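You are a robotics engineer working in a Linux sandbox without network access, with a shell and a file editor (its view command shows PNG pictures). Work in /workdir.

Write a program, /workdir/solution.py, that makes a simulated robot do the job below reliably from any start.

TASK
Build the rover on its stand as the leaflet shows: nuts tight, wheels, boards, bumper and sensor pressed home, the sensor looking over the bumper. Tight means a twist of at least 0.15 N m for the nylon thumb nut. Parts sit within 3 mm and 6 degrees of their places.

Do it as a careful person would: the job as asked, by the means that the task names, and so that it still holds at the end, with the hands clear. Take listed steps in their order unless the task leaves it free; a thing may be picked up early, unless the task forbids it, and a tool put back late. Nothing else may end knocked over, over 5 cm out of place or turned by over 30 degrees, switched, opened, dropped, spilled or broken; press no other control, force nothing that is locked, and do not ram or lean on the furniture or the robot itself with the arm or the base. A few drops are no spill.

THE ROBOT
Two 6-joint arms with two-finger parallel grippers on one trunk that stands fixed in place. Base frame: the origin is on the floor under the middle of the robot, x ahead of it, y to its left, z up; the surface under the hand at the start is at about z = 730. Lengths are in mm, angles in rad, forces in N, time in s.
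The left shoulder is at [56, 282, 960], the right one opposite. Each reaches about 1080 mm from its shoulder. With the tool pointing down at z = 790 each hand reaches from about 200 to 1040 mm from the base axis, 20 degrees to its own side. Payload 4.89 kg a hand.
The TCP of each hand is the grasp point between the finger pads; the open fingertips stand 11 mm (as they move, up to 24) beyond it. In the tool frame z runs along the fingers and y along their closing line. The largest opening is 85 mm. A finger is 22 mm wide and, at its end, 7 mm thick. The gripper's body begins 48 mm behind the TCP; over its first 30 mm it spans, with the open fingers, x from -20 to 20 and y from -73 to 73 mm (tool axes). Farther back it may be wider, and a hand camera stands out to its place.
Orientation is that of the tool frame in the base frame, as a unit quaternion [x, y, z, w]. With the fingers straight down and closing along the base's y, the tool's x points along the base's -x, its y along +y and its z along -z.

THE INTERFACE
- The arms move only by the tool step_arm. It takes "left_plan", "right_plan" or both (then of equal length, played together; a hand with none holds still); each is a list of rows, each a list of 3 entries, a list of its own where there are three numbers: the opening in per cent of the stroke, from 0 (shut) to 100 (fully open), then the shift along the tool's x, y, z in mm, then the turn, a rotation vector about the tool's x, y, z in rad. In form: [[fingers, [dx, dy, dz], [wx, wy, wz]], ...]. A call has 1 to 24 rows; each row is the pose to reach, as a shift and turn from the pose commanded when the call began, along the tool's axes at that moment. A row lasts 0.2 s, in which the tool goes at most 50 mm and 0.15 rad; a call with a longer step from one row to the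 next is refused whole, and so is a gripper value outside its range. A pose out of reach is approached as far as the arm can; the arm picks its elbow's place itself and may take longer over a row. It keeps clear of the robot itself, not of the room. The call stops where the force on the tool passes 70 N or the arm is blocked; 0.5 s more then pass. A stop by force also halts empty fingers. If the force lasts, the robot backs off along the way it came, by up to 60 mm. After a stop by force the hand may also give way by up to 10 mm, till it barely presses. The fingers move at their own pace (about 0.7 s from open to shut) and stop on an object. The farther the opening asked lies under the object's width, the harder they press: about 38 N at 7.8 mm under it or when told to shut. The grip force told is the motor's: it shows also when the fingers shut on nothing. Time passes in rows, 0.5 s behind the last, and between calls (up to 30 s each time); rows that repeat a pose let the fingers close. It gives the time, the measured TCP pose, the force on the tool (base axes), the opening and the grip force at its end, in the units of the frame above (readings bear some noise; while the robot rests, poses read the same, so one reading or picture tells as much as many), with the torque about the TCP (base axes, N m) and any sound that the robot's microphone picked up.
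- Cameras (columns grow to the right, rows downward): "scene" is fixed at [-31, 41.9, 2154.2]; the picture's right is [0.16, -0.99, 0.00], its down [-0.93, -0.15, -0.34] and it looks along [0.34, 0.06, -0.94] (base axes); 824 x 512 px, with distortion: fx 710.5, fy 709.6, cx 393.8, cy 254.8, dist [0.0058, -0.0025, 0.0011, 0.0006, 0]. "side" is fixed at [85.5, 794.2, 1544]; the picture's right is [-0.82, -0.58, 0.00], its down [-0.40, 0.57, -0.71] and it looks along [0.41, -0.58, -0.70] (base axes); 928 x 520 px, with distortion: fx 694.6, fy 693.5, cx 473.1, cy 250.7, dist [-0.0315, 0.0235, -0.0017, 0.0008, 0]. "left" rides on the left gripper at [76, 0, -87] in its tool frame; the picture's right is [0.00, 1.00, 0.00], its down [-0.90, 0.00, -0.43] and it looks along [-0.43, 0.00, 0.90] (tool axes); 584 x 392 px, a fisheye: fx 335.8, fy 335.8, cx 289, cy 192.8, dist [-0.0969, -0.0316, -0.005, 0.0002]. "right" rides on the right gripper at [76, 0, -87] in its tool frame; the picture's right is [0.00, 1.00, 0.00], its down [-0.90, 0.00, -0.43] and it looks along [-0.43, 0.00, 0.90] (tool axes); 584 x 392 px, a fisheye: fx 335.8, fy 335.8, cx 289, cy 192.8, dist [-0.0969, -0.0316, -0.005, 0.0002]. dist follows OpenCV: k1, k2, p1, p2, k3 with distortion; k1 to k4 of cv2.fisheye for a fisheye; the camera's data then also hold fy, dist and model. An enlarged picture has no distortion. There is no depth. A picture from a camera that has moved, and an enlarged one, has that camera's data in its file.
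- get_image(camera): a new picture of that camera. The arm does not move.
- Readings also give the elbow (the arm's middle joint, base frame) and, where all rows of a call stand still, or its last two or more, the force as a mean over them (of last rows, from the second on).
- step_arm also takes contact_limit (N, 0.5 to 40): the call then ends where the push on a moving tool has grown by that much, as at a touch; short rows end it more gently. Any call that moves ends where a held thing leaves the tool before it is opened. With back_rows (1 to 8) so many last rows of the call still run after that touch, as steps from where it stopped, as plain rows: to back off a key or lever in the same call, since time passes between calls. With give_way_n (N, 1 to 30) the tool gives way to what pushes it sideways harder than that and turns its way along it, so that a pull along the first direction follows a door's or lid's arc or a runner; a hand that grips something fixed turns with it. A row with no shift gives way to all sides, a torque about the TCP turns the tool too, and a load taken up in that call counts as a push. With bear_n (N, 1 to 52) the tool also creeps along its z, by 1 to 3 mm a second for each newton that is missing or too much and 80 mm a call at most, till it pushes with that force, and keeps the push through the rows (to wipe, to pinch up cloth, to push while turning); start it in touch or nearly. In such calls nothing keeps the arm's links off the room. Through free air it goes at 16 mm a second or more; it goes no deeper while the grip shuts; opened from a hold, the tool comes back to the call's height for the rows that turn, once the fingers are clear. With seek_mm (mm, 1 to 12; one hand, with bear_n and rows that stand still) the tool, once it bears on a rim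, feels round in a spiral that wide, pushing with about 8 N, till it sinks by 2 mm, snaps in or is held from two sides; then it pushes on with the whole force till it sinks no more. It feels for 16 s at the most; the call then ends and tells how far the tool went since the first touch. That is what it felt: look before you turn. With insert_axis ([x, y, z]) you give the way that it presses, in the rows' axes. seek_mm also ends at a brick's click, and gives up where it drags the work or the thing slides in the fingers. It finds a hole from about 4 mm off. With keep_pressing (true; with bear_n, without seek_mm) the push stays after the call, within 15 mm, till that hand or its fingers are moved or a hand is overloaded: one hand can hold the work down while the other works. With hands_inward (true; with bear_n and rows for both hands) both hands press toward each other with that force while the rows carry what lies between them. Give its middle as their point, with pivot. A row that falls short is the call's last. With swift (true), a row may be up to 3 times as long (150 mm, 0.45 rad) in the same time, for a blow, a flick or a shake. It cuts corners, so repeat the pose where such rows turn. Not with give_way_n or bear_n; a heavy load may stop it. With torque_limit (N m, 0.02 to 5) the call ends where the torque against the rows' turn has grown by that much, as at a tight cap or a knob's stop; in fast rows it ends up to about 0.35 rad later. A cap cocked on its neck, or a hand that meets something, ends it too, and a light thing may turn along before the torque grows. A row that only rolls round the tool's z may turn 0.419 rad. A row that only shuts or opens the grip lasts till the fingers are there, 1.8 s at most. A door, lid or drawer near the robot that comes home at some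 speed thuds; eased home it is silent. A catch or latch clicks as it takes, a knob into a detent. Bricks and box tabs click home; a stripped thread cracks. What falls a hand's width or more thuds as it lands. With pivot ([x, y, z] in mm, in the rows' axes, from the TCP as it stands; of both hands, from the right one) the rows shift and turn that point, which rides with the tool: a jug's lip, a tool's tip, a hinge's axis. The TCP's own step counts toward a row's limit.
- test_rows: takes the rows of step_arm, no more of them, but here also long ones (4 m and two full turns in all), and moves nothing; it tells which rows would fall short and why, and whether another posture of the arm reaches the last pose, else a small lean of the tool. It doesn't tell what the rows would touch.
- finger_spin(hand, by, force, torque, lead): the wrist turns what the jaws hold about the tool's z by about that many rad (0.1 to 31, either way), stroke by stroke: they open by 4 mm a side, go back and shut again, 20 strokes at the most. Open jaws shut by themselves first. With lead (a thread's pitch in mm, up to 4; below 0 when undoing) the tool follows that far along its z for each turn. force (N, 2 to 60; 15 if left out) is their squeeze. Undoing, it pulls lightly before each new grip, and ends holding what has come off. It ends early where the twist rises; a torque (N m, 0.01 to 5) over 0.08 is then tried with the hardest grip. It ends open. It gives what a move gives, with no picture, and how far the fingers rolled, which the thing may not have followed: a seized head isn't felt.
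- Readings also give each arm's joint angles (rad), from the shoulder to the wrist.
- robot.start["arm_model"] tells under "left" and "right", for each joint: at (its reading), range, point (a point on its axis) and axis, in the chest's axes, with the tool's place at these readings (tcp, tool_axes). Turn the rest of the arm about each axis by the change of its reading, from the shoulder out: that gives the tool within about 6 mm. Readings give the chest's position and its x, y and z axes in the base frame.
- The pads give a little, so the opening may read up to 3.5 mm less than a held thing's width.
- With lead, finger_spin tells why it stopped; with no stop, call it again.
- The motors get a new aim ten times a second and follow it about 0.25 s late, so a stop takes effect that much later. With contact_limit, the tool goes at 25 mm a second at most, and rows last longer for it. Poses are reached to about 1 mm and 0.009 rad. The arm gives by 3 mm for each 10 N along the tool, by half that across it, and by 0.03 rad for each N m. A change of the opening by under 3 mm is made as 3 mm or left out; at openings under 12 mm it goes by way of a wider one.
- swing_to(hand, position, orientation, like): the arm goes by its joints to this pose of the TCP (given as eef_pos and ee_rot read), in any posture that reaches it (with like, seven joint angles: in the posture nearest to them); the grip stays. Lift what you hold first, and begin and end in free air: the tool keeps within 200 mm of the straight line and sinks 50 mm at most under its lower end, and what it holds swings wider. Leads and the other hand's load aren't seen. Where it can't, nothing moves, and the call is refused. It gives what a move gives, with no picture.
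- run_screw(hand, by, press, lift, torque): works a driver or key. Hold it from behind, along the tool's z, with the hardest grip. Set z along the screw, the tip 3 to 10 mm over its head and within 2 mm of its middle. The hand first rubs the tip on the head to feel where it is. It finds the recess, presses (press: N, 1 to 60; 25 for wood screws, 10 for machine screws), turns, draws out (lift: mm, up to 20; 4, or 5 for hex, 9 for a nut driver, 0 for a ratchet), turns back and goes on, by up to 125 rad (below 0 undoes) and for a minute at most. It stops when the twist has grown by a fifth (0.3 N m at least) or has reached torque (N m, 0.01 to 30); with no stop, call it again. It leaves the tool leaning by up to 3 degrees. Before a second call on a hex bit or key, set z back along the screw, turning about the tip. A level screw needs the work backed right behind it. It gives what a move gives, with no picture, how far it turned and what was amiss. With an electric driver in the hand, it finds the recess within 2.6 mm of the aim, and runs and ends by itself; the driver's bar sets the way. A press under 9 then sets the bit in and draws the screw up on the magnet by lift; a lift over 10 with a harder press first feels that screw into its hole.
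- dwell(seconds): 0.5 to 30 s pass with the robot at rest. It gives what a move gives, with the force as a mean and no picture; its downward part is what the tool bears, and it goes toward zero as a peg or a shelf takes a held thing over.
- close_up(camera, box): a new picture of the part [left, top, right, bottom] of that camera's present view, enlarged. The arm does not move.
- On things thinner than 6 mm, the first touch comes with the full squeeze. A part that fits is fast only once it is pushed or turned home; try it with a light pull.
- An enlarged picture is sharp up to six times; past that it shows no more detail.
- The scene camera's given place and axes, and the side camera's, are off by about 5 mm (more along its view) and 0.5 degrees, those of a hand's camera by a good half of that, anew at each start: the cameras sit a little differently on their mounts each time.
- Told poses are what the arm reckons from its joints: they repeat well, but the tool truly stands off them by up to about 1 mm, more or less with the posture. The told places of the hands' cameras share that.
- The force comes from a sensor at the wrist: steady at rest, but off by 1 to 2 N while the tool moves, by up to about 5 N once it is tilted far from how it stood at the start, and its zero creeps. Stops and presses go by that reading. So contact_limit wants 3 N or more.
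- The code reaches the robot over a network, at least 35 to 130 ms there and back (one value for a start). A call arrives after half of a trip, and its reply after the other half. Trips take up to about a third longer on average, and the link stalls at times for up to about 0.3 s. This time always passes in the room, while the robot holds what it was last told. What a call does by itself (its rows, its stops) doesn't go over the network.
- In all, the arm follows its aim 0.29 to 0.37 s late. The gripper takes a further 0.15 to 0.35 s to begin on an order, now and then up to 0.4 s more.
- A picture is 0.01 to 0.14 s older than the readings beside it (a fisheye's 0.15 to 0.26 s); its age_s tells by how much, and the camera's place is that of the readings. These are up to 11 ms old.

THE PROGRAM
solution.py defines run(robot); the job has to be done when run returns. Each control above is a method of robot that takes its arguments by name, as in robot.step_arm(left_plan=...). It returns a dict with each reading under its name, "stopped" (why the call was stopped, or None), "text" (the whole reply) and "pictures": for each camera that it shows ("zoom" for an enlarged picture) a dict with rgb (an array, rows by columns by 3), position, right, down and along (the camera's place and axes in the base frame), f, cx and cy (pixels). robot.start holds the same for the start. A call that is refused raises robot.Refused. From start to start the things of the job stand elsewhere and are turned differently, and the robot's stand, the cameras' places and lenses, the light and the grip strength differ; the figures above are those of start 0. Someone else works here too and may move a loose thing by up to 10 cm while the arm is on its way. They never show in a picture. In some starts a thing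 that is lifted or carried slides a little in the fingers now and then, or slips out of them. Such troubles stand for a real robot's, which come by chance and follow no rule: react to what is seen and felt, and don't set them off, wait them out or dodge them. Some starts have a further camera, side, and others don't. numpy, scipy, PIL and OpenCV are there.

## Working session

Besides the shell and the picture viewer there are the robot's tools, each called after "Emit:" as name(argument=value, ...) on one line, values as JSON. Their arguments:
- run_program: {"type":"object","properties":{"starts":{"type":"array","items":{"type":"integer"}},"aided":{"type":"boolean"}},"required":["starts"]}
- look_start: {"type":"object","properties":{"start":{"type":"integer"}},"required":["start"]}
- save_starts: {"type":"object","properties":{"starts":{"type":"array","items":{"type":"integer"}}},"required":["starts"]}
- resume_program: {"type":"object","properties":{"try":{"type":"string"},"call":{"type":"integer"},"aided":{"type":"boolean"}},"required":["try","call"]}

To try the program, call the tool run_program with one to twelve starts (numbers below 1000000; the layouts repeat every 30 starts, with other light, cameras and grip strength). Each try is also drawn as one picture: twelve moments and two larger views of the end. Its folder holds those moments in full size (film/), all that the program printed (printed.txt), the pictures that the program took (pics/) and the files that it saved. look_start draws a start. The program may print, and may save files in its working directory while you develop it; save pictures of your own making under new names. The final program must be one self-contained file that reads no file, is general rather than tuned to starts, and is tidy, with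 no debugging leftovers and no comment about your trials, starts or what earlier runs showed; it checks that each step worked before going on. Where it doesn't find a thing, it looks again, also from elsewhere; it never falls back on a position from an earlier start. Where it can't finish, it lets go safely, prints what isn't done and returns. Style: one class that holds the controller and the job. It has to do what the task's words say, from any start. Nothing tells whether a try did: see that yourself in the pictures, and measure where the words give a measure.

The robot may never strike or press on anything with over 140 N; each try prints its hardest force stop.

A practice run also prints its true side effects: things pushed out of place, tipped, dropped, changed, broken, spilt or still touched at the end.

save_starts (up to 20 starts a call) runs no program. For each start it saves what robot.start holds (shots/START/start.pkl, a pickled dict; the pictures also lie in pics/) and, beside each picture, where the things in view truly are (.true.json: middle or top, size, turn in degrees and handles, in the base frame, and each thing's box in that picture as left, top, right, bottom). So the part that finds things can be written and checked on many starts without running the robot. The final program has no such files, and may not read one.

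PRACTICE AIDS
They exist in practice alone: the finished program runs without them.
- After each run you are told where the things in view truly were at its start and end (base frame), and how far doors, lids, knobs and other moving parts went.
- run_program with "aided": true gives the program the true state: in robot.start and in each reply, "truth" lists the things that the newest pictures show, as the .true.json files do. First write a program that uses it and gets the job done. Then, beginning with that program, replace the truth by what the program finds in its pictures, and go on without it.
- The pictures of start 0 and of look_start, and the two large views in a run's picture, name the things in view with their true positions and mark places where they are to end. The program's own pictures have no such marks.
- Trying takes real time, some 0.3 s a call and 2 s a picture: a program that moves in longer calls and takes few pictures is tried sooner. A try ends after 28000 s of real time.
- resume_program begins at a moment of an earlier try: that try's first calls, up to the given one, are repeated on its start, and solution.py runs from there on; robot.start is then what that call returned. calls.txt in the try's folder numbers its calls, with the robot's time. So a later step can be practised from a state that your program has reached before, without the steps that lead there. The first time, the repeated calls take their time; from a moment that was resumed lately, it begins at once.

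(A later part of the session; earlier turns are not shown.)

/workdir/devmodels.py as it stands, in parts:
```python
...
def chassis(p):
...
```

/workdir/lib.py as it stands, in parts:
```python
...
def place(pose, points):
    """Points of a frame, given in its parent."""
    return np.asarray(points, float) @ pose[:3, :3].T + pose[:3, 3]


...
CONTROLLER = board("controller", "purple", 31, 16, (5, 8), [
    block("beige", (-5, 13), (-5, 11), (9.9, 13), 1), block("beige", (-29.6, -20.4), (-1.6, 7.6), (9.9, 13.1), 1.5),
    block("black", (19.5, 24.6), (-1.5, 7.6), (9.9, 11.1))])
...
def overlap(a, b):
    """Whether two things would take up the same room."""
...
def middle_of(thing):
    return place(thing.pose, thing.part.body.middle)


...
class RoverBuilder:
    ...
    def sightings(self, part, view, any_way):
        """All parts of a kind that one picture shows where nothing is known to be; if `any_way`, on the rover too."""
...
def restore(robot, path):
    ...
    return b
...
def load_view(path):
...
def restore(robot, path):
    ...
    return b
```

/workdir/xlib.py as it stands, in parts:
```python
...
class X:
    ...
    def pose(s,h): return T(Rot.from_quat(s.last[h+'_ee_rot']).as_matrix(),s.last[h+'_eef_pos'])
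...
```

View /workdir/v/a.png

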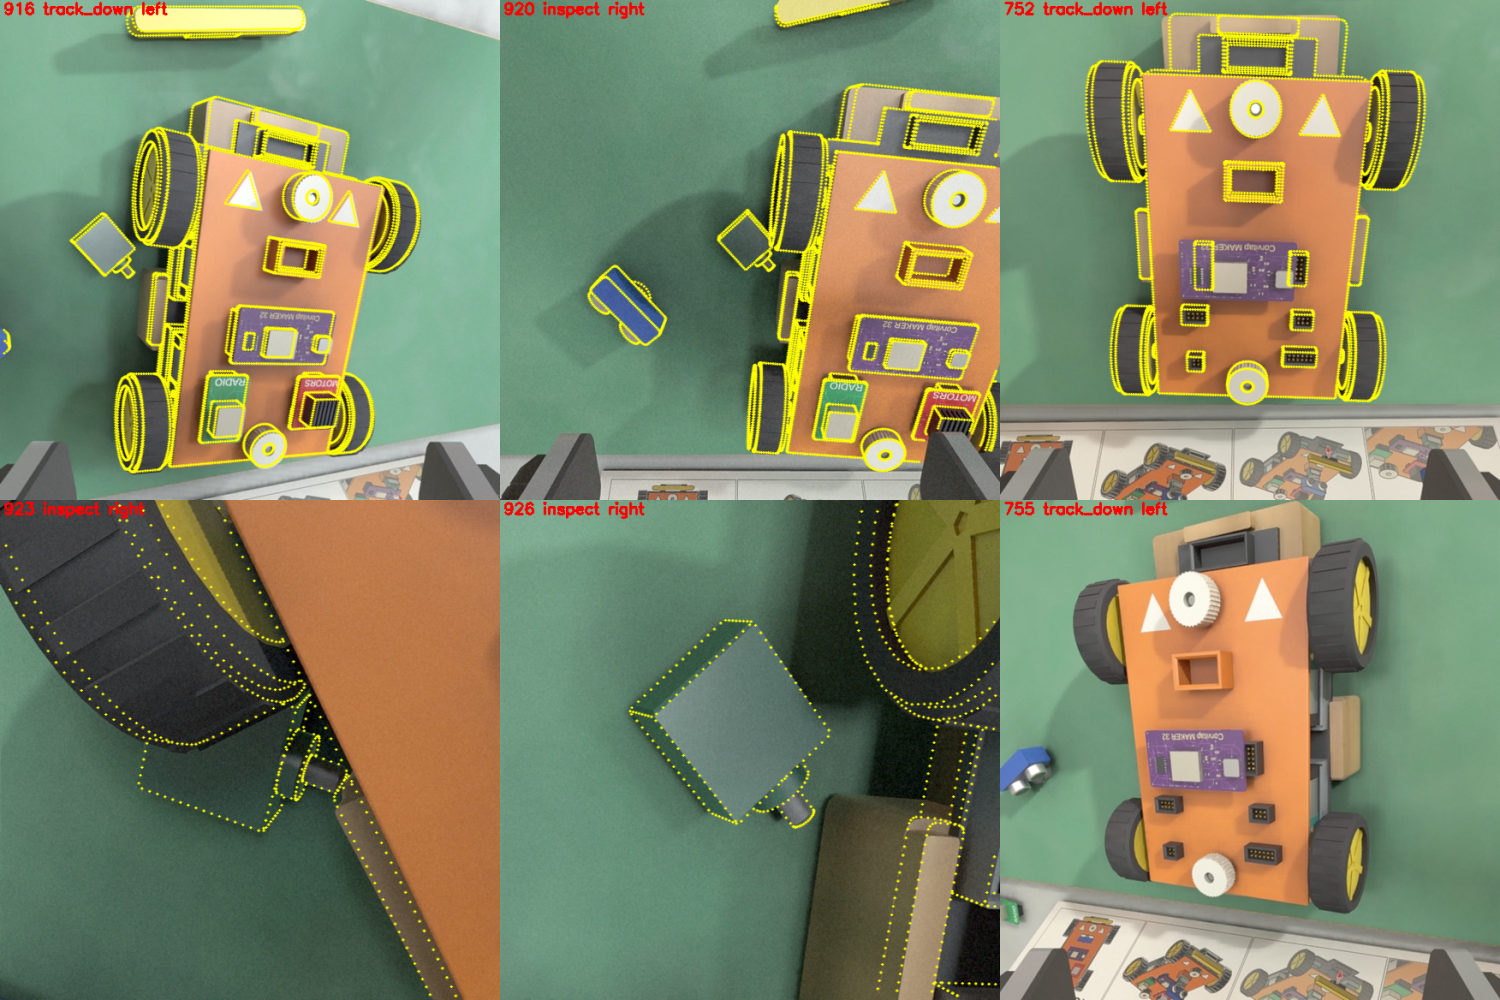

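```bash
cd /workdir; cat > t11.py <<'E'
exec(open('/workdir/lib.py').read())
import glob
ck=[f for f in sorted(glob.glob('runs/025_start29/ck/*')) if int(f[-8:-4])>=745][0]; print(ck)
b=restore(None,ck); print(b.tumbled,b.lost)
for n in (752,755,758):
    v=load_view(f'runs/025_start29/views/{n:04d}.pkl')
    for t in b.sightings(CONTROLLER,v,True):
        print(n,t.match,place(inverse(b.chassis.pose),middle_of(t)),t.pose[2,:3],[o.part.name for o in b.things if overlap(t,o)])
E
python3 t11.py
```

```text
runs/025_start29/ck/0745.pkl
{'controller'} [(namespace(name='controller', body=namespace(prisms=[('purple', array([[[ 31.  ,  14.3 ,   8.2 ],
        [ 30.87,  14.95,   8.2 ],
        [ 30.5 ,  15.5 ,   8.2 ],
        [ 29.95,  15.87,   8.2 ],
        [ 29.3 ,  16.  ,   8.2 ],
        [-29.3 ,  16.  ,   8.2 ],
        [-29.95,  15.87,   8.2 ],
        [-30.5 ,  15.5 ,   8.2 ],
        [-30.87,  14.95,   8.2 ],
        [-31.  ,  14.3 ,   8.2 ],
        [-31.  , -14.3 ,   8.2 ],
        [-30.87, -14.95,   8.2 ],
        [-30.5 , -15.5 ,   8.2 ],
        [-29.95, -15.87,   8.2 ],
        [-29.3 , -16.  ,   8.2 ],
        [ 29.3 , -16.  ,   8.2 ],
        [ 29.95, -15.87,   8.2 ],
        [ 30.5 , -15.5 ,   8.2 ],
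        [ 30.87, -14.95,   8.2 ],
        [ 31.  , -14.3 ,   8.2 ]],

       [[ 31.  ,  14.3 ,   9.9 ],
        [ 30.87,  14.95,   9.9 ],
        [ 30.5 ,  15.5 ,   9.9 ],
        [ 29.95,  15.87,   9.9 ],
        [ 29.3 ,  16.  ,   9.9 ],
        [-29.3 ,  16.  ,   9.9 ],
        [-29.95,  15.87,   9.9 ],
        [-30.5 ,  15.5 ,   9.9 ],
        [-30.87,  14.95,   9.9 ],
        [-31.  ,  14.3 ,   9.9 ],
        [-31.  , -14.3 ,   9.9 ],
        [-30.87, -14.95,   9.9 ],
        [-30.5 , -15.5 ,   9.9 ],
        [-29.95, -15.87,   9.9 ],
        [-29.3 , -16.  ,   9.9 ],
        [ 29.3 , -16.  ,   9.9 ],
        [ 29.95, -15.87,   9.9 ],
        [ 30.5 , -15.5 ,   9.9 ],
        [ 30.87, -14.95,   9.9 ],
        [ 31.  , -14.3 ,   9.9 ]]])), ('beige', array([[[13.  , 10.  ,  9.9 ],
        [12.92, 10.38,  9.9 ],
        [12.71, 10.71,  9.9 ],
        [12.38, 10.92,  9.9 ],
        [12.  , 11.  ,  9.9 ],
        [-4.  , 11.  ,  9.9 ],
        [-4.38, 10.92,  9.9 ],
        [-4.71, 10.71,  9.9 ],
        [-4.92, 10.38,  9.9 ],
        [-5.  , 10.  ,  9.9 ],
        [-5.  , -4.  ,  9.9 ],
        [-4.92, -4.38,  9.9 ],
        [-4.71, -4.71,  9.9 ],
        [-4.38, -4.92,  9.9 ],
        [-4.  , -5.  ,  9.9 ],
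        [12.  , -5.  ,  9.9 ],
        [12.38, -4.92,  9.9 ],
        [12.71, -4.71,  9.9 ],
        [12.92, -4.38,  9.9 ],
        [13.  , -4.  ,  9.9 ]],

       [[13.  , 10.  , 13.  ],
        [12.92, 10.38, 13.  ],
        [12.71, 10.71, 13.  ],
        [12.38, 10.92, 13.  ],
        [12.  , 11.  , 13.  ],
        [-4.  , 11.  , 13.  ],
        [-4.38, 10.92, 13.  ],
        [-4.71, 10.71, 13.  ],
        [-4.92, 10.38, 13.  ],
        [-5.  , 10.  , 13.  ],
        [-5.  , -4.  , 13.  ],
        [-4.92, -4.38, 13.  ],
        [-4.71, -4.71, 13.  ],
        [-4.38, -4.92, 13.  ],
        [-4.  , -5.  , 13.  ],
        [12.  , -5.  , 13.  ],
        [12.38, -4.92, 13.  ],
        [12.71, -4.71, 13.  ],
        [12.92, -4.38, 13.  ],
        [13.  , -4.  , 13.  ]]])), ('beige', array([[[-20.4 ,   6.1 ,   9.9 ],
        [-20.51,   6.67,   9.9 ],
        [-20.84,   7.16,   9.9 ],
        [-21.33,   7.49,   9.9 ],
        [-21.9 ,   7.6 ,   9.9 ],
        [-28.1 ,   7.6 ,   9.9 ],
        [-28.67,   7.49,   9.9 ],
        [-29.16,   7.16,   9.9 ],
        [-29.49,   6.67,   9.9 ],
        [-29.6 ,   6.1 ,   9.9 ],
        [-29.6 ,  -0.1 ,   9.9 ],
        [-29.49,  -0.67,   9.9 ],
        [-29.16,  -1.16,   9.9 ],
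        [-28.67,  -1.49,   9.9 ],
        [-28.1 ,  -1.6 ,   9.9 ],
        [-21.9 ,  -1.6 ,   9.9 ],
        [-21.33,  -1.49,   9.9 ],
        [-20.84,  -1.16,   9.9 ],
        [-20.51,  -0.67,   9.9 ],
        [-20.4 ,  -0.1 ,   9.9 ]],

       [[-20.4 ,   6.1 ,  13.1 ],
        [-20.51,   6.67,  13.1 ],
        [-20.84,   7.16,  13.1 ],
        [-21.33,   7.49,  13.1 ],
        [-21.9 ,   7.6 ,  13.1 ],
        [-28.1 ,   7.6 ,  13.1 ],
        [-28.67,   7.49,  13.1 ],
        [-29.16,   7.16,  13.1 ],
        [-29.49,   6.67,  13.1 ],
        [-29.6 ,   6.1 ,  13.1 ],
        [-29.6 ,  -0.1 ,  13.1 ],
        [-29.49,  -0.67,  13.1 ],
        [-29.16,  -1.16,  13.1 ],
        [-28.67,  -1.49,  13.1 ],
        [-28.1 ,  -1.6 ,  13.1 ],
        [-21.9 ,  -1.6 ,  13.1 ],
        [-21.33,  -1.49,  13.1 ],
        [-20.84,  -1.16,  13.1 ],
        [-20.51,  -0.67,  13.1 ],
        [-20.4 ,  -0.1 ,  13.1 ]]])), ('black', array([[[24.6,  7.6,  9.9],
        [19.5,  7.6,  9.9],
        [19.5, -1.5,  9.9],
        [24.6, -1.5,  9.9]],

       [[24.6,  7.6, 11.1],
        [19.5,  7.6, 11.1],
        [19.5, -1.5, 11.1],
        [24.6, -1.5, 11.1]]])), ('black', array([[[-22.95,   6.55,   0.  ],
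        [-28.05,   6.55,   0.  ],
        [-28.05,  -6.55,   0.  ],
        [-22.95,  -6.55,   0.  ]],

       [[-22.95,   6.55,   8.2 ],
        [-28.05,   6.55,   8.2 ],
        [-28.05,  -6.55,   8.2 ],
        [-22.95,  -6.55,   8.2 ]]])), ('black', array([[[ 28.05,  10.36,   0.  ],
        [ 22.95,  10.36,   0.  ],
        [ 22.95, -10.36,   0.  ],
        [ 28.05, -10.36,   0.  ]],

       [[ 28.05,  10.36,   8.2 ],
        [ 22.95,  10.36,   8.2 ],
        [ 22.95, -10.36,   8.2 ],
        [ 28.05, -10.36,   8.2 ]]]))], normals=array([[ 0.98,  0.2 , -0.  ],
       [ 0.83,  0.56, -0.  ],
       [ 0.56,  0.83, -0.  ],
       [ 0.2 ,  0.98, -0.  ],
       [ 0.  ,  1.  , -0.  ],
       [-0.2 ,  0.98,  0.  ],
       [-0.56,  0.83,  0.  ],
       [-0.83,  0.56,  0.  ],
       [-0.98,  0.2 ,  0.  ],
       [-1.  ,  0.  ,  0.  ],
       [-0.98, -0.2 ,  0.  ],
       [-0.83, -0.56,  0.  ],
       [-0.56, -0.83,  0.  ],
       [-0.2 , -0.98,  0.  ],
       [ 0.  , -1.  ,  0.  ],
       [ 0.2 , -0.98,  0.  ],
       [ 0.56, -0.83,  0.  ],
       [ 0.83, -0.56,  0.  ],
       [ 0.98, -0.2 ,  0.  ],
       [ 1.  ,  0.  ,  0.  ],
       [-0.  , -0.  , -1.  ],
       [ 0.  ,  0.  ,  1.  ],
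       [ 0.98,  0.2 , -0.  ],
       [ 0.83,  0.56, -0.  ],
       [ 0.56,  0.83, -0.  ],
       [ 0.2 ,  0.98, -0.  ],
       [ 0.  ,  1.  , -0.  ],
       [-0.2 ,  0.98,  0.  ],
       [-0.56,  0.83,  0.  ],
       [-0.83,  0.56,  0.  ],
       [-0.98,  0.2 ,  0.  ],
       [-1.  ,  0.  ,  0.  ],
       [-0.98, -0.2 ,  0.  ],
       [-0.83, -0.56,  0.  ],
       [-0.56, -0.83,  0.  ],
       [-0.2 , -0.98,  0.  ],
       [ 0.  , -1.  ,  0.  ],
       [ 0.2 , -0.98,  0.  ],
       [ 0.56, -0.83,  0.  ],
       [ 0.83, -0.56,  0.  ],
       [ 0.98, -0.2 ,  0.  ],
       [ 1.  ,  0.  ,  0.  ],
       [-0.  , -0.  , -1.  ],
       [ 0.  ,  0.  ,  1.  ],
       [ 0.98,  0.2 , -0.  ],
       [ 0.83,  0.56, -0.  ],
       [ 0.56,  0.83, -0.  ],
       [ 0.2 ,  0.98, -0.  ],
       [ 0.  ,  1.  , -0.  ],
       [-0.2 ,  0.98,  0.  ],
       [-0.56,  0.83,  0.  ],
       [-0.83,  0.56,  0.  ],
       [-0.98,  0.2 ,  0.  ],
       [-1.  ,  0.  ,  0.  ],
       [-0.98, -0.2 ,  0.  ],
       [-0.83, -0.56,  0.  ],
       [-0.56, -0.83,  0.  ],
       [-0.2 , -0.98,  0.  ],
       [ 0.  , -1.  ,  0.  ],
       [ 0.2 , -0.98,  0.  ],
       [ 0.56, -0.83,  0.  ],
       [ 0.83, -0.56,  0.  ],
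       [ 0.98, -0.2 ,  0.  ],
       [ 1.  ,  0.  ,  0.  ],
       [-0.  , -0.  , -1.  ],
       [ 0.  ,  0.  ,  1.  ],
       [ 0.  ,  1.  , -0.  ],
       [-1.  ,  0.  ,  0.  ],
       [ 0.  , -1.  ,  0.  ],
       [ 1.  ,  0.  ,  0.  ],
       [-0.  , -0.  , -1.  ],
       [ 0.  ,  0.  ,  1.  ],
       [ 0.  ,  1.  , -0.  ],
       [-1.  ,  0.  ,  0.  ],
       [ 0.  , -1.  ,  0.  ],
       [ 1.  ,  0.  ,  0.  ],
       [-0.  , -0.  , -1.  ],
       [ 0.  ,  0.  ,  1.  ],
       [ 0.  ,  1.  , -0.  ],
       [-1.  ,  0.  ,  0.  ],
       [ 0.  , -1.  ,  0.  ],
       [ 1.  ,  0.  ,  0.  ],
       [-0.  , -0.  , -1.  ],
       [ 0.  ,  0.  ,  1.  ]]), offsets=array([ 33.19,  33.97,  29.84,  21.41,  16.  ,  21.41,  29.84,  33.97,  33.19,  31.  ,  33.19,  33.97,  29.84,  21.41,  16.  ,  21.41,  29.84,  33.97,  33.19,  31.  ,  -8.2 ,   9.9 ,  14.7 ,  16.51,  15.96,  13.13,
        11.  ,  11.57,  11.52,   9.86,   6.85,   5.  ,   5.68,   6.53,   6.53,   5.68,   5.  ,   7.25,  10.97,  13.18,  13.53,  13.  ,  -9.9 ,  13.  , -18.82, -13.35,  -5.62,   3.18,   7.6 ,  12.94,  22.15,  28.22,
        30.22,  29.6 ,  29.05,  24.89,  17.17,   7.05,   1.6 ,  -2.7 , -10.61, -16.68, -19.99, -20.4 ,  -9.9 ,  13.1 ,   7.6 , -19.5 ,   1.5 ,  24.6 ,  -9.9 ,  11.1 ,   6.55,  28.05,   6.55, -22.95,   0.  ,   8.2 ,
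        10.36, -22.95,  10.36,  28.05,   0.  ,   8.2 ]), first=array([ 0, 22, 44, 66, 72, 78]), colours=array(['purple', 'beige', 'beige', 'black', 'black', 'black'], dtype='<U6'), starts=array([[ 31.  ,  14.3 ,   9.9 ],
       [ 31.  ,  14.3 ,   8.2 ],
       [ 30.87,  14.95,   8.2 ],
       [ 30.87,  14.95,   9.9 ],
       [ 30.87,  14.95,   8.2 ],
       [ 30.5 ,  15.5 ,   8.2 ],
       [ 30.5 ,  15.5 ,   9.9 ],
       [ 30.5 ,  15.5 ,   8.2 ],
       [ 29.95,  15.87,   8.2 ],
       [ 29.95,  15.87,   9.9 ],
       [ 29.95,  15.87,   8.2 ],
       [ 29.3 ,  16.  ,   8.2 ],
       [ 29.3 ,  16.  ,   9.9 ],
       [ 29.3 ,  16.  ,   8.2 ],
       [-29.3 ,  16.  ,   8.2 ],
       [-29.3 ,  16.  ,   9.9 ],
       [-29.3 ,  16.  ,   8.2 ],
       [-29.95,  15.87,   8.2 ],
       [-29.95,  15.87,   9.9 ],
       [-29.95,  15.87,   8.2 ],
       [-30.5 ,  15.5 ,   8.2 ],
       [-30.5 ,  15.5 ,   9.9 ],
       [-30.5 ,  15.5 ,   8.2 ],
       [-30.87,  14.95,   8.2 ],
       [-30.87,  14.95,   9.9 ],
       [-30.87,  14.95,   8.2 ],
       [-31.  ,  14.3 ,   8.2 ],
       [-31.  ,  14.3 ,   9.9 ],
       [-31.  ,  14.3 ,   8.2 ],
       [-31.  , -14.3 ,   8.2 ],
       [-31.  , -14.3 ,   9.9 ],
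       [-31.  , -14.3 ,   8.2 ],
       [-30.87, -14.95,   8.2 ],
       [-30.87, -14.95,   9.9 ],
       [-30.87, -14.95,   8.2 ],
       [-30.5 , -15.5 ,   8.2 ],
       [-30.5 , -15.5 ,   9.9 ],
       [-30.5 , -15.5 ,   8.2 ],
       [-29.95, -15.87,   8.2 ],
       [-29.95, -15.87,   9.9 ],
       [-29.95, -15.87,   8.2 ],
       [-29.3 , -16.  ,   8.2 ],
       [-29.3 , -16.  ,   9.9 ],
       [-29.3 , -16.  ,   8.2 ],
       [ 29.3 , -16.  ,   8.2 ],
       [ 29.3 , -16.  ,   9.9 ],
       [ 29.3 , -16.  ,   8.2 ],
       [ 29.95, -15.87,   8.2 ],
       [ 29.95, -15.87,   9.9 ],
       [ 29.95, -15.87,   8.2 ],
       [ 30.5 , -15.5 ,   8.2 ],
       [ 30.5 , -15.5 ,   9.9 ],
       [ 30.5 , -15.5 ,   8.2 ],
       [ 30.87, -14.95,   8.2 ],
       [ 30.87, -14.95,   9.9 ],
       [ 30.87, -14.95,   8.2 ],
       [ 31.  , -14.3 ,   8.2 ],
       [ 31.  , -14.3 ,   9.9 ],
       [ 31.  , -14.3 ,   8.2 ],
       [ 31.  ,  14.3 ,   8.2 ],
       [ 13.  ,  10.  ,  13.  ],
       [ 13.  ,  10.  ,   9.9 ],
       [ 12.92,  10.38,   9.9 ],
       [ 12.92,  10.38,  13.  ],
       [ 12.92,  10.38,   9.9 ],
       [ 12.71,  10.71,   9.9 ],
       [ 12.71,  10.71,  13.  ],
       [ 12.71,  10.71,   9.9 ],
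       [ 12.38,  10.92,   9.9 ],
       [ 12.38,  10.92,  13.  ],
       [ 12.38,  10.92,   9.9 ],
       [ 12.  ,  11.  ,   9.9 ],
       [ 12.  ,  11.  ,  13.  ],
       [ 12.  ,  11.  ,   9.9 ],
       [ -4.  ,  11.  ,   9.9 ],
       [ -4.  ,  11.  ,  13.  ],
       [ -4.  ,  11.  ,   9.9 ],
       [ -4.38,  10.92,   9.9 ],
       [ -4.38,  10.92,  13.  ],
       [ -4.38,  10.92,   9.9 ],
       [ -4.71,  10.71,   9.9 ],
       [ -4.71,  10.71,  13.  ],
       [ -4.71,  10.71,   9.9 ],
       [ -4.92,  10.38,   9.9 ],
       [ -4.92,  10.38,  13.  ],
       [ -4.92,  10.38,   9.9 ],
       [ -5.  ,  10.  ,   9.9 ],
       [ -5.  ,  10.  ,  13.  ],
       [ -5.  ,  10.  ,   9.9 ],
       [ -5.  ,  -4.  ,   9.9 ],
       [ -5.  ,  -4.  ,  13.  ],
       [ -5.  ,  -4.  ,   9.9 ],
       [ -4.92,  -4.38,   9.9 ],
       [ -4.92,  -4.38,  13.  ],
       [ -4.92,  -4.38,   9.9 ],
       [ -4.71,  -4.71,   9.9 ],
       [ -4.71,  -4.71,  13.  ],
       [ -4.71,  -4.71,   9.9 ],
       [ -4.38,  -4.92,   9.9 ],
       [ -4.38,  -4.92,  13.  ],
       [ -4.38,  -4.92,   9.9 ],
       [ -4.  ,  -5.  ,   9.9 ],
       [ -4.  ,  -5.  ,  13.  ],
       [ -4.  ,  -5.  ,   9.9 ],
       [ 12.  ,  -5.  ,   9.9 ],
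       [ 12.  ,  -5.  ,  13.  ],
       [ 12.  ,  -5.  ,   9.9 ],
       [ 12.38,  -4.92,   9.9 ],
       [ 12.38,  -4.92,  13.  ],
       [ 12.38,  -4.92,   9.9 ],
       [ 12.71,  -4.71,   9.9 ],
       [ 12.71,  -4.71,  13.  ],
       [ 12.71,  -4.71,   9.9 ],
       [ 12.92,  -4.38,   9.9 ],
       [ 12.92,  -4.38,  13.  ],
       [ 12.92,  -4.38,   9.9 ],
       [ 13.  ,  -4.  ,   9.9 ],
       [ 13.  ,  -4.  ,  13.  ],
       [ 13.  ,  -4.  ,   9.9 ],
       [ 13.  ,  10.  ,   9.9 ],
       [-20.4 ,   6.1 ,  13.1 ],
       [-20.4 ,   6.1 ,   9.9 ],
       [-20.51,   6.67,   9.9 ],
       [-20.51,   6.67,  13.1 ],
       [-20.51,   6.67,   9.9 ],
       [-20.84,   7.16,   9.9 ],
       [-20.84,   7.16,  13.1 ],
       [-20.84,   7.16,   9.9 ],
       [-21.33,   7.49,   9.9 ],
       [-21.33,   7.49,  13.1 ],
       [-21.33,   7.49,   9.9 ],
       [-21.9 ,   7.6 ,   9.9 ],
       [-21.9 ,   7.6 ,  13.1 ],
       [-21.9 ,   7.6 ,   9.9 ],
       [-28.1 ,   7.6 ,   9.9 ],
       [-28.1 ,   7.6 ,  13.1 ],
       [-28.1 ,   7.6 ,   9.9 ],
       [-28.67,   7.49,   9.9 ],
       [-28.67,   7.49,  13.1 ],
       [-28.67,   7.49,   9.9 ],
       [-29.16,   7.16,   9.9 ],
       [-29.16,   7.16,  13.1 ],
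       [-29.16,   7.16,   9.9 ],
       [-29.49,   6.67,   9.9 ],
       [-29.49,   6.67,  13.1 ],
       [-29.49,   6.67,   9.9 ],
       [-29.6 ,   6.1 ,   9.9 ],
       [-29.6 ,   6.1 ,  13.1 ],
       [-29.6 ,   6.1 ,   9.9 ],
       [-29.6 ,  -0.1 ,   9.9 ],
       [-29.6 ,  -0.1 ,  13.1 ],
       [-29.6 ,  -0.1 ,   9.9 ],
       [-29.49,  -0.67,   9.9 ],
       [-29.49,  -0.67,  13.1 ],
       [-29.49,  -0.67,   9.9 ],
       [-29.16,  -1.16,   9.9 ],
       [-29.16,  -1.16,  13.1 ],
       [-29.16,  -1.16,   9.9 ],
       [-28.67,  -1.49,   9.9 ],
       [-28.67,  -1.49,  13.1 ],
       [-28.67,  -1.49,   9.9 ],
       [-28.1 ,  -1.6 ,   9.9 ],
       [-28.1 ,  -1.6 ,  13.1 ],
       [-28.1 ,  -1.6 ,   9.9 ],
       [-21.9 ,  -1.6 ,   9.9 ],
       [-21.9 ,  -1.6 ,  13.1 ],
       [-21.9 ,  -1.6 ,   9.9 ],
       [-21.33,  -1.49,   9.9 ],
       [-21.33,  -1.49,  13.1 ],
       [-21.33,  -1.49,   9.9 ],
       [-20.84,  -1.16,   9.9 ],
       [-20.84,  -1.16,  13.1 ],
       [-20.84,  -1.16,   9.9 ],
       [-20.51,  -0.67,   9.9 ],
       [-20.51,  -0.67,  13.1 ],
       [-20.51,  -0.67,   9.9 ],
       [-20.4 ,  -0.1 ,   9.9 ],
       [-20.4 ,  -0.1 ,  13.1 ],
       [-20.4 ,  -0.1 ,   9.9 ],
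       [-20.4 ,   6.1 ,   9.9 ],
       [ 24.6 ,   7.6 ,  11.1 ],
       [ 24.6 ,   7.6 ,   9.9 ],
       [ 19.5 ,   7.6 ,   9.9 ],
       [ 19.5 ,   7.6 ,  11.1 ],
       [ 19.5 ,   7.6 ,   9.9 ],
       [ 19.5 ,  -1.5 ,   9.9 ],
       [ 19.5 ,  -1.5 ,  11.1 ],
       [ 19.5 ,  -1.5 ,   9.9 ],
       [ 24.6 ,  -1.5 ,   9.9 ],
       [ 24.6 ,  -1.5 ,  11.1 ],
       [ 24.6 ,  -1.5 ,   9.9 ],
       [ 24.6 ,   7.6 ,   9.9 ],
       [-22.95,   6.55,   8.2 ],
       [-22.95,   6.55,   0.  ],
       [-28.05,   6.55,   0.  ],
       [-28.05,   6.55,   8.2 ],
       [-28.05,   6.55,   0.  ],
       [-28.05,  -6.55,   0.  ],
       [-28.05,  -6.55,   8.2 ],
       [-28.05,  -6.55,   0.  ],
       [-22.95,  -6.55,   0.  ],
       [-22.95,  -6.55,   8.2 ],
       [-22.95,  -6.55,   0.  ],
       [-22.95,   6.55,   0.  ],
< truncated lines 436-883 >
...69, 69, 69, 69, 69, 72, 72, 72,
       72, 72, 72, 72, 72, 72, 72, 72, 73, 73, 73, 73, 73, 73, 73, 73, 73, 73, 73, 73, 73, 73, 73, 73, 73, 73, 73, 73, 73, 73, 73, 74, 74, 74, 74, 74, 74, 74, 74, 74, 74, 74, 75, 75, 75, 75, 75, 75, 75, 75, 75, 75, 75,
       75, 75, 75, 75, 75, 75, 75, 75, 75, 75, 75, 75, 78, 78, 78, 78, 78, 78, 78, 78, 78, 78, 78, 79, 79, 79, 79, 79, 79, 79, 79, 79, 79, 79, 79, 79, 79, 79, 79, 79, 79, 79, 79, 79, 79, 79, 79, 79, 79, 79, 79, 79, 79,
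       79, 79, 79, 80, 80, 80, 80, 80, 80, 80, 80, 80, 80, 80, 81, 81, 81, 81, 81, 81, 81, 81, 81, 81, 81, 81, 81, 81, 81, 81, 81, 81, 81, 81, 81, 81, 81, 81, 81, 81, 81, 81, 81, 81, 81, 81, 81]), face_b=array([21, 20,  1, 21, 20,  2, 21, 20,  3, 21, 20,  4, 21, 21, 21, 21, 21, 21, 21, 21, 21, 21, 21, 21, 21, 21, 21, 21, 21, 21, 21, 21, 21, 21, 21, 21, 21, 21, 21, 21, 21, 21, 21, 21, 21, 21, 21, 21, 21, 21, 21, 20, 20,
       20, 20, 20, 20, 20, 20, 20, 20, 20, 20, 20, 20, 20, 20, 20, 20, 20, 20, 20, 20, 20, 20, 20, 20, 20, 20, 20, 20, 20, 20, 20, 20, 20, 20, 20, 20, 20,  5, 21, 20,  6, 21, 20,  7, 21, 20,  8, 21, 20,  9, 21, 21, 21,
       21, 21, 21, 21, 21, 21, 21, 21, 21, 21, 21, 21, 21, 21, 21, 21, 20, 20, 20, 20, 20, 20, 20, 20, 20, 20, 20, 20, 20, 20, 20, 20, 20, 20, 20, 10, 21, 20, 11, 21, 20, 12, 21, 20, 13, 21, 20, 14, 21, 21, 21, 21, 21,
       21, 21, 21, 21, 21, 21, 21, 21, 21, 21, 21, 21, 21, 21, 21, 21, 21, 21, 21, 21, 21, 21, 21, 21, 21, 21, 21, 21, 21, 21, 21, 21, 21, 21, 20, 20, 20, 20, 20, 20, 20, 20, 20, 20, 20, 20, 20, 20, 20, 20, 20, 20, 20,
       20, 20, 20, 20, 20, 20, 20, 20, 20, 20, 20, 20, 20, 20, 20, 20, 20, 20, 20, 20, 15, 21, 20, 16, 21, 20, 17, 21, 20, 18, 21, 20, 19, 21, 21, 21, 21, 21, 21, 21, 21, 21, 21, 21, 21, 21, 21, 21, 21, 21, 21, 21, 20,
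       20, 20, 20, 20, 20, 20, 20, 20, 20, 20, 20, 20, 20, 20, 20, 20, 20, 20,  0, 43, 42, 23, 23, 43, 42, 24, 24, 43, 42, 25, 25, 43, 42, 26, 26, 43, 43, 43, 43, 43, 43, 43, 43, 43, 43, 43, 42, 42, 42, 42, 42, 42, 42,
       42, 42, 42, 42, 27, 27, 43, 42, 28, 28, 43, 42, 29, 29, 43, 42, 30, 30, 43, 42, 31, 31, 43, 43, 43, 43, 43, 43, 43, 43, 43, 42, 42, 42, 42, 42, 42, 42, 42, 42, 32, 32, 43, 42, 33, 33, 43, 42, 34, 34, 43, 42, 35,
       35, 43, 42, 36, 36, 43, 43, 43, 43, 43, 43, 43, 43, 43, 43, 43, 42, 42, 42, 42, 42, 42, 42, 42, 42, 42, 42, 37, 37, 43, 42, 38, 38, 43, 42, 39, 39, 43, 42, 40, 40, 43, 42, 41, 41, 43, 43, 43, 43, 43, 43, 43, 43,
       43, 42, 42, 42, 42, 42, 42, 42, 42, 42, 22, 22, 65, 64, 45, 45, 65, 64, 46, 46, 65, 64, 47, 47, 65, 64, 48, 48, 65, 65, 65, 65, 64, 64, 64, 64, 49, 49, 65, 64, 50, 50, 65, 64, 51, 51, 65, 64, 52, 52, 65, 64, 53,
       53, 65, 65, 65, 65, 64, 64, 64, 64, 54, 54, 65, 64, 55, 55, 65, 64, 56, 56, 65, 64, 57, 57, 65, 64, 58, 58, 65, 65, 65, 65, 64, 64, 64, 64, 59, 59, 65, 64, 60, 60, 65, 64, 61, 61, 65, 64, 62, 62, 65, 64, 63, 63,
       65, 65, 65, 65, 64, 64, 64, 64, 44, 44, 71, 71, 71, 70, 70, 70, 67, 71, 71, 71, 71, 71, 71, 70, 70, 70, 70, 70, 70, 68, 71, 71, 71, 70, 70, 70, 69, 71, 71, 71, 71, 71, 71, 70, 70, 70, 70, 70, 70, 66, 77, 77, 77,
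       76, 76, 76, 73, 73, 73, 73, 73, 77, 77, 77, 77, 77, 77, 77, 77, 77, 76, 76, 76, 76, 76, 76, 76, 76, 76, 74, 74, 74, 74, 74, 77, 77, 77, 76, 76, 76, 75, 75, 75, 75, 75, 77, 77, 77, 77, 77, 77, 77, 77, 77, 76, 76,
       76, 76, 76, 76, 76, 76, 76, 72, 72, 72, 72, 72, 83, 83, 83, 82, 82, 82, 79, 79, 79, 79, 79, 83, 83, 83, 83, 83, 83, 83, 83, 83, 83, 83, 83, 83, 83, 82, 82, 82, 82, 82, 82, 82, 82, 82, 82, 82, 82, 82, 82, 80, 80,
       80, 80, 80, 83, 83, 83, 82, 82, 82, 81, 81, 81, 81, 81, 83, 83, 83, 83, 83, 83, 83, 83, 83, 83, 83, 83, 83, 83, 82, 82, 82, 82, 82, 82, 82, 82, 82, 82, 82, 82, 82, 82, 78, 78, 78, 78, 78]), owner=array([0, 0, 0, 0, 0, 0, 0, 0, 0, 0, 0, 0, 0, 0, 0, 0, 0, 0, 0, 0, 0, 0, 0, 0, 0, 0, 0, 0, 0, 0, 0, 0, 0, 0, 0, 0, 0, 0, 0, 0, 0, 0, 0, 0, 0, 0, 0, 0, 0, 0, 0, 0, 0, 0, 0, 0, 0, 0, 0, 0, 0, 0, 0, 0, 0, 0, 0, 0, 0, 0, 0,
       0, 0, 0, 0, 0, 0, 0, 0, 0, 0, 0, 0, 0, 0, 0, 0, 0, 0, 0, 0, 0, 0, 0, 0, 0, 0, 0, 0, 0, 0, 0, 0, 0, 0, 0, 0, 0, 0, 0, 0, 0, 0, 0, 0, 0, 0, 0, 0, 0, 0, 0, 0, 0, 0, 0, 0, 0, 0, 0, 0, 0, 0, 0, 0, 0, 0, 0, 0, 0, 0, 0,
       0, 0, 0, 0, 0, 0, 0, 0, 0, 0, 0, 0, 0, 0, 0, 0, 0, 0, 0, 0, 0, 0, 0, 0, 0, 0, 0, 0, 0, 0, 0, 0, 0, 0, 0, 0, 0, 0, 0, 0, 0, 0, 0, 0, 0, 0, 0, 0, 0, 0, 0, 0, 0, 0, 0, 0, 0, 0, 0, 0, 0, 0, 0, 0, 0, 0, 0, 0, 0, 0, 0,
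       0, 0, 0, 0, 0, 0, 0, 0, 0, 0, 0, 0, 0, 0, 0, 0, 0, 0, 0, 0, 0, 0, 0, 0, 0, 0, 0, 0, 0, 0, 0, 0, 0, 0, 0, 0, 0, 0, 0, 0, 0, 0, 0, 0, 0, 0, 0, 0, 0, 0, 0, 0, 0, 0, 0, 0, 0, 0, 0, 0, 0, 0, 0, 0, 0, 0, 0, 0, 0, 0, 0,
       1, 1, 1, 1, 1, 1, 1, 1, 1, 1, 1, 1, 1, 1, 1, 1, 1, 1, 1, 1, 1, 1, 1, 1, 1, 1, 1, 1, 1, 1, 1, 1, 1, 1, 1, 1, 1, 1, 1, 1, 1, 1, 1, 1, 1, 1, 1, 1, 1, 1, 1, 1, 1, 1, 1, 1, 1, 1, 1, 1, 1, 1, 1, 1, 1, 1, 1, 1, 1, 1, 1,
       1, 1, 1, 1, 1, 1, 1, 1, 1, 1, 1, 1, 1, 1, 1, 1, 1, 1, 1, 1, 1, 1, 1, 1, 1, 1, 1, 1, 1, 1, 1, 1, 1, 1, 1, 1, 1, 1, 1, 1, 1, 1, 1, 1, 1, 1, 1, 1, 1, 1, 1, 1, 1, 1, 1, 1, 1, 1, 1, 1, 1, 1, 1, 1, 1, 1, 1, 1, 1, 1, 1,
       1, 1, 1, 1, 1, 1, 1, 1, 1, 1, 2, 2, 2, 2, 2, 2, 2, 2, 2, 2, 2, 2, 2, 2, 2, 2, 2, 2, 2, 2, 2, 2, 2, 2, 2, 2, 2, 2, 2, 2, 2, 2, 2, 2, 2, 2, 2, 2, 2, 2, 2, 2, 2, 2, 2, 2, 2, 2, 2, 2, 2, 2, 2, 2, 2, 2, 2, 2, 2, 2, 2,
       2, 2, 2, 2, 2, 2, 2, 2, 2, 2, 2, 2, 2, 2, 2, 2, 2, 2, 2, 2, 2, 2, 2, 2, 2, 2, 2, 2, 2, 2, 2, 2, 2, 2, 2, 2, 2, 2, 2, 2, 2, 2, 2, 3, 3, 3, 3, 3, 3, 3, 3, 3, 3, 3, 3, 3, 3, 3, 3, 3, 3, 3, 3, 3, 3, 3, 3, 3, 3, 3, 3,
       3, 3, 3, 3, 3, 3, 3, 3, 3, 3, 3, 3, 4, 4, 4, 4, 4, 4, 4, 4, 4, 4, 4, 4, 4, 4, 4, 4, 4, 4, 4, 4, 4, 4, 4, 4, 4, 4, 4, 4, 4, 4, 4, 4, 4, 4, 4, 4, 4, 4, 4, 4, 4, 4, 4, 4, 4, 4, 4, 4, 4, 4, 4, 4, 4, 4, 4, 4, 4, 4, 4,
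       4, 4, 4, 4, 4, 4, 4, 4, 4, 5, 5, 5, 5, 5, 5, 5, 5, 5, 5, 5, 5, 5, 5, 5, 5, 5, 5, 5, 5, 5, 5, 5, 5, 5, 5, 5, 5, 5, 5, 5, 5, 5, 5, 5, 5, 5, 5, 5, 5, 5, 5, 5, 5, 5, 5, 5, 5, 5, 5, 5, 5, 5, 5, 5, 5, 5, 5, 5, 5, 5, 5,
       5, 5, 5, 5, 5, 5, 5, 5, 5, 5, 5, 5, 5, 5, 5, 5, 5, 5, 5, 5, 5, 5, 5, 5, 5, 5]), tangents=array([[-0.2 ,  0.98,  0.  ],
       [-0.2 ,  0.98,  0.  ],
       [ 0.  ,  0.  ,  1.  ],
       ...,
       [ 0.  ,  0.  ,  1.  ],
       [ 0.  ,  0.  ,  1.  ],
       [ 0.  ,  0.  ,  1.  ]], shape=(736, 3)), stretch=array([0.66, 0.66, 1.7 , 0.66, 0.66, 1.7 , 0.66, 0.66, 1.7 , 0.66, 0.66, 1.7 , 1.5 , 1.5 , 1.5 , 1.5 , 1.5 , 1.5 , 1.5 , 1.5 , 1.5 , 1.5 , 1.5 , 1.5 , 1.5 , 1.5 , 1.5 , 1.5 , 1.5 , 1.5 , 1.5 , 1.5 , 1.5 , 1.5 , 1.5 ,
       1.5 , 1.5 , 1.5 , 1.5 , 1.5 , 1.5 , 1.5 , 1.5 , 1.5 , 1.5 , 1.5 , 1.5 , 1.5 , 1.5 , 1.5 , 1.5 , 1.5 , 1.5 , 1.5 , 1.5 , 1.5 , 1.5 , 1.5 , 1.5 , 1.5 , 1.5 , 1.5 , 1.5 , 1.5 , 1.5 , 1.5 , 1.5 , 1.5 , 1.5 , 1.5 ,
       1.5 , 1.5 , 1.5 , 1.5 , 1.5 , 1.5 , 1.5 , 1.5 , 1.5 , 1.5 , 1.5 , 1.5 , 1.5 , 1.5 , 1.5 , 1.5 , 1.5 , 1.5 , 1.5 , 1.5 , 1.7 , 0.66, 0.66, 1.7 , 0.66, 0.66, 1.7 , 0.66, 0.66, 1.7 , 0.66, 0.66, 1.7 , 1.51, 1.51,
       1.51, 1.51, 1.51, 1.51, 1.51, 1.51, 1.51, 1.51, 1.51, 1.51, 1.51, 1.51, 1.51, 1.51, 1.51, 1.51, 1.51, 1.51, 1.51, 1.51, 1.51, 1.51, 1.51, 1.51, 1.51, 1.51, 1.51, 1.51, 1.51, 1.51, 1.51, 1.51, 1.51, 1.51, 1.51,
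       1.51, 1.7 , 0.66, 0.66, 1.7 , 0.66, 0.66, 1.7 , 0.66, 0.66, 1.7 , 0.66, 0.66, 1.7 , 1.5 , 1.5 , 1.5 , 1.5 , 1.5 , 1.5 , 1.5 , 1.5 , 1.5 , 1.5 , 1.5 , 1.5 , 1.5 , 1.5 , 1.5 , 1.5 , 1.5 , 1.5 , 1.5 , 1.5 , 1.5 ,
       1.5 , 1.5 , 1.5 , 1.5 , 1.5 , 1.5 , 1.5 , 1.5 , 1.5 , 1.5 , 1.5 , 1.5 , 1.5 , 1.5 , 1.5 , 1.5 , 1.5 , 1.5 , 1.5 , 1.5 , 1.5 , 1.5 , 1.5 , 1.5 , 1.5 , 1.5 , 1.5 , 1.5 , 1.5 , 1.5 , 1.5 , 1.5 , 1.5 , 1.5 , 1.5 ,
       1.5 , 1.5 , 1.5 , 1.5 , 1.5 , 1.5 , 1.5 , 1.5 , 1.5 , 1.5 , 1.5 , 1.5 , 1.5 , 1.5 , 1.5 , 1.5 , 1.5 , 1.5 , 1.5 , 1.5 , 1.5 , 1.5 , 1.7 , 0.66, 0.66, 1.7 , 0.66, 0.66, 1.7 , 0.66, 0.66, 1.7 , 0.66, 0.66, 1.7 ,
       1.51, 1.51, 1.51, 1.51, 1.51, 1.51, 1.51, 1.51, 1.51, 1.51, 1.51, 1.51, 1.51, 1.51, 1.51, 1.51, 1.51, 1.51, 1.51, 1.51, 1.51, 1.51, 1.51, 1.51, 1.51, 1.51, 1.51, 1.51, 1.51, 1.51, 1.51, 1.51, 1.51, 1.51, 1.51,
       1.51, 1.51, 1.51, 1.7 , 0.39, 0.39, 1.55, 1.55, 0.39, 0.39, 1.55, 1.55, 0.39, 0.39, 1.55, 1.55, 0.39, 0.39, 1.55, 1.55, 1.45, 1.45, 1.45, 1.45, 1.45, 1.45, 1.45, 1.45, 1.45, 1.45, 1.45, 1.45, 1.45, 1.45, 1.45,
       1.45, 1.45, 1.45, 1.45, 1.45, 1.45, 1.45, 1.55, 1.55, 0.39, 0.39, 1.55, 1.55, 0.39, 0.39, 1.55, 1.55, 0.39, 0.39, 1.55, 1.55, 0.39, 0.39, 1.55, 1.55, 1.56, 1.56, 1.56, 1.56, 1.56, 1.56, 1.56, 1.56, 1.56, 1.56,
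       1.56, 1.56, 1.56, 1.56, 1.56, 1.56, 1.56, 1.56, 1.55, 1.55, 0.39, 0.39, 1.55, 1.55, 0.39, 0.39, 1.55, 1.55, 0.39, 0.39, 1.55, 1.55, 0.39, 0.39, 1.55, 1.55, 1.45, 1.45, 1.45, 1.45, 1.45, 1.45, 1.45, 1.45, 1.45,
       1.45, 1.45, 1.45, 1.45, 1.45, 1.45, 1.45, 1.45, 1.45, 1.45, 1.45, 1.45, 1.45, 1.55, 1.55, 0.39, 0.39, 1.55, 1.55, 0.39, 0.39, 1.55, 1.55, 0.39, 0.39, 1.55, 1.55, 0.39, 0.39, 1.55, 1.55, 1.56, 1.56, 1.56, 1.56,
       1.56, 1.56, 1.56, 1.56, 1.56, 1.56, 1.56, 1.56, 1.56, 1.56, 1.56, 1.56, 1.56, 1.56, 1.55, 1.55, 0.59, 0.59, 1.6 , 1.6 , 0.59, 0.59, 1.6 , 1.6 , 0.59, 0.59, 1.6 , 1.6 , 0.59, 0.59, 1.6 , 1.6 , 1.55, 1.55, 1.55,
       1.55, 1.55, 1.55, 1.55, 1.55, 1.6 , 1.6 , 0.59, 0.59, 1.6 , 1.6 , 0.59, 0.59, 1.6 , 1.6 , 0.59, 0.59, 1.6 , 1.6 , 0.59, 0.59, 1.6 , 1.6 , 1.55, 1.55, 1.55, 1.55, 1.55, 1.55, 1.55, 1.55, 1.6 , 1.6 , 0.59, 0.59,
       1.6 , 1.6 , 0.59, 0.59, 1.6 , 1.6 , 0.59, 0.59, 1.6 , 1.6 , 0.59, 0.59, 1.6 , 1.6 , 1.55, 1.55, 1.55, 1.55, 1.55, 1.55, 1.55, 1.55, 1.6 , 1.6 , 0.59, 0.59, 1.6 , 1.6 , 0.59, 0.59, 1.6 , 1.6 , 0.59, 0.59, 1.6 ,
       1.6 , 0.59, 0.59, 1.6 , 1.6 , 1.55, 1.55, 1.55, 1.55, 1.55, 1.55, 1.55, 1.55, 1.6 , 1.6 , 1.7 , 1.7 , 1.7 , 1.7 , 1.7 , 1.7 , 1.2 , 1.52, 1.52, 1.52, 1.52, 1.52, 1.52, 1.52, 1.52, 1.52, 1.52, 1.52, 1.52, 1.2 ,
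       1.7 , 1.7 , 1.7 , 1.7 , 1.7 , 1.7 , 1.2 , 1.52, 1.52, 1.52, 1.52, 1.52, 1.52, 1.52, 1.52, 1.52, 1.52, 1.52, 1.52, 1.2 , 1.7 , 1.7 , 1.7 , 1.7 , 1.7 , 1.7 , 1.64, 1.64, 1.64, 1.64, 1.64, 1.46, 1.46, 1.46, 1.46,
       1.46, 1.46, 1.46, 1.46, 1.46, 1.46, 1.46, 1.46, 1.46, 1.46, 1.46, 1.46, 1.46, 1.46, 1.64, 1.64, 1.64, 1.64, 1.64, 1.7 , 1.7 , 1.7 , 1.7 , 1.7 , 1.7 , 1.64, 1.64, 1.64, 1.64, 1.64, 1.46, 1.46, 1.46, 1.46, 1.46,
       1.46, 1.46, 1.46, 1.46, 1.46, 1.46, 1.46, 1.46, 1.46, 1.46, 1.46, 1.46, 1.46, 1.64, 1.64, 1.64, 1.64, 1.64, 1.7 , 1.7 , 1.7 , 1.7 , 1.7 , 1.7 , 1.64, 1.64, 1.64, 1.64, 1.64, 1.48, 1.48, 1.48, 1.48, 1.48, 1.48,
       1.48, 1.48, 1.48, 1.48, 1.48, 1.48, 1.48, 1.48, 1.48, 1.48, 1.48, 1.48, 1.48, 1.48, 1.48, 1.48, 1.48, 1.48, 1.48, 1.48, 1.48, 1.48, 1.64, 1.64, 1.64, 1.64, 1.64, 1.7 , 1.7 , 1.7 , 1.7 , 1.7 , 1.7 , 1.64, 1.64,
       1.64, 1.64, 1.64, 1.48, 1.48, 1.48, 1.48, 1.48, 1.48, 1.48, 1.48, 1.48, 1.48, 1.48, 1.48, 1.48, 1.48, 1.48, 1.48, 1.48, 1.48, 1.48, 1.48, 1.48, 1.48, 1.48, 1.48, 1.48, 1.48, 1.48, 1.48, 1.64, 1.64, 1.64, 1.64,
       1.64]), low=array([-31., -16.,   0.]), high=array([31. , 16. , 13.1]), hull=array([[ 31.  ,  14.3 ,   8.2 ],
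       [ 30.87,  14.95,   8.2 ],
       [ 30.5 ,  15.5 ,   8.2 ],
       [ 29.95,  15.87,   8.2 ],
       [ 29.3 ,  16.  ,   8.2 ],
       [-29.3 ,  16.  ,   8.2 ],
       [-29.95,  15.87,   8.2 ],
       [-30.5 ,  15.5 ,   8.2 ],
       [-30.87,  14.95,   8.2 ],
       [-31.  ,  14.3 ,   8.2 ],
       [-31.  , -14.3 ,   8.2 ],
       [-30.87, -14.95,   8.2 ],
       [-30.5 , -15.5 ,   8.2 ],
       [-29.95, -15.87,   8.2 ],
       [-29.3 , -16.  ,   8.2 ],
       [ 29.3 , -16.  ,   8.2 ],
       [ 29.95, -15.87,   8.2 ],
       [ 30.5 , -15.5 ,   8.2 ],
       [ 30.87, -14.95,   8.2 ],
       [ 31.  , -14.3 ,   8.2 ],
       [ 31.  ,  14.3 ,   9.9 ],
       [ 30.87,  14.95,   9.9 ],
       [ 30.5 ,  15.5 ,   9.9 ],
       [ 29.95,  15.87,   9.9 ],
       [ 29.3 ,  16.  ,   9.9 ],
       [-29.3 ,  16.  ,   9.9 ],
       [-29.95,  15.87,   9.9 ],
       [-30.5 ,  15.5 ,   9.9 ],
       [-30.87,  14.95,   9.9 ],
       [-31.  ,  14.3 ,   9.9 ],
       [-31.  , -14.3 ,   9.9 ],
       [-30.87, -14.95,   9.9 ],
       [-30.5 , -15.5 ,   9.9 ],
       [-29.95, -15.87,   9.9 ],
       [-29.3 , -16.  ,   9.9 ],
       [ 29.3 , -16.  ,   9.9 ],
       [ 29.95, -15.87,   9.9 ],
       [ 30.5 , -15.5 ,   9.9 ],
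       [ 30.87, -14.95,   9.9 ],
       [ 31.  , -14.3 ,   9.9 ],
       [ 13.  ,  10.  ,  13.  ],
       [ 12.92,  10.38,  13.  ],
       [ 12.71,  10.71,  13.  ],
       [ 12.38,  10.92,  13.  ],
       [ 12.  ,  11.  ,  13.  ],
       [ -4.  ,  11.  ,  13.  ],
       [ -4.  ,  -5.  ,  13.  ],
       [ 12.  ,  -5.  ,  13.  ],
       [ 12.38,  -4.92,  13.  ],
       [ 12.71,  -4.71,  13.  ],
       [ 12.92,  -4.38,  13.  ],
       [ 13.  ,  -4.  ,  13.  ],
       [-20.4 ,   6.1 ,  13.1 ],
       [-20.51,   6.67,  13.1 ],
       [-20.84,   7.16,  13.1 ],
       [-21.33,   7.49,  13.1 ],
       [-21.9 ,   7.6 ,  13.1 ],
       [-28.1 ,   7.6 ,  13.1 ],
       [-28.67,   7.49,  13.1 ],
       [-29.16,   7.16,  13.1 ],
       [-29.49,   6.67,  13.1 ],
       [-29.6 ,   6.1 ,  13.1 ],
       [-29.6 ,  -0.1 ,  13.1 ],
       [-29.49,  -0.67,  13.1 ],
       [-29.16,  -1.16,  13.1 ],
       [-28.67,  -1.49,  13.1 ],
       [-28.1 ,  -1.6 ,  13.1 ],
       [-21.9 ,  -1.6 ,  13.1 ],
       [-21.33,  -1.49,  13.1 ],
       [-20.84,  -1.16,  13.1 ],
       [-20.51,  -0.67,  13.1 ],
       [-20.4 ,  -0.1 ,  13.1 ],
       [ 24.6 ,   7.6 ,  11.1 ],
       [ 24.6 ,  -1.5 ,  11.1 ],
       [-28.05,   6.55,   0.  ],
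       [-28.05,  -6.55,   0.  ],
       [ 28.05,  10.36,   0.  ],
       [ 22.95,  10.36,   0.  ],
       [ 22.95, -10.36,   0.  ],
       [ 28.05, -10.36,   0.  ]]), middle=array([0.  , 0.  , 6.55]), radius=np.float64(34.46353794244528)), holds=[(1, (-29.0, 29.0), (-16.0, 16.0), (8.2, 9.9)), (0, (-31.0, 31.0), (-14.0, 14.0), (8.2, 9.9))], spares=[(0, (np.float64(-5.0), np.float64(13.0)), (np.float64(-5.0), np.float64(11.0)), (np.float64(9.9), np.float64(13.0))), (1, (np.float64(-5.0), np.float64(13.0)), (np.float64(-5.0), np.float64(11.0)), (np.float64(9.9), np.float64(13.0))), (0, (np.float64(-28.05), np.float64(-22.95)), (np.float64(-6.55), np.float64(6.55)), (np.float64(0.0), np.float64(8.2))), (1, (np.float64(-28.05), np.float64(-22.95)), (np.float64(-6.55), np.float64(6.55)), (np.float64(0.0), np.float64(8.2))), (0, (np.float64(22.95), np.float64(28.05)), (np.float64(-10.36), np.float64(10.36)), (np.float64(0.0), np.float64(8.2))), (1, (np.float64(22.95), np.float64(28.05)), (np.float64(-10.36), np.float64(10.36)), (np.float64(0.0), np.float64(8.2)))], rests=[array([[1., 0., 0.],
       [0., 1., 0.],
       [0., 0., 1.]]), array([[-1., -0., -0.],
       [ 0.,  1., -0.],
       [ 0.,  0., -1.]])], count=1, turns=[array([[1., 0., 0., 0.],
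       [0., 1., 0., 0.],
       [0., 0., 1., 0.],
       [0., 0., 0., 1.]])], round=False, aspects={}, grasps=None), array([544.79,  85.39, 834.91]))]
752 0.7125794024080888 [-5.43  7.09 32.25] [-0.01  0.05  1.  ] ['deck']
755 0.6998048081449806 [-5.33  8.64 30.89] [0. 0. 1.] ['deck']
758 0.633350213556926 [-5.58  5.8  31.64] [-0.01 -0.01  1.  ] ['deck']
```

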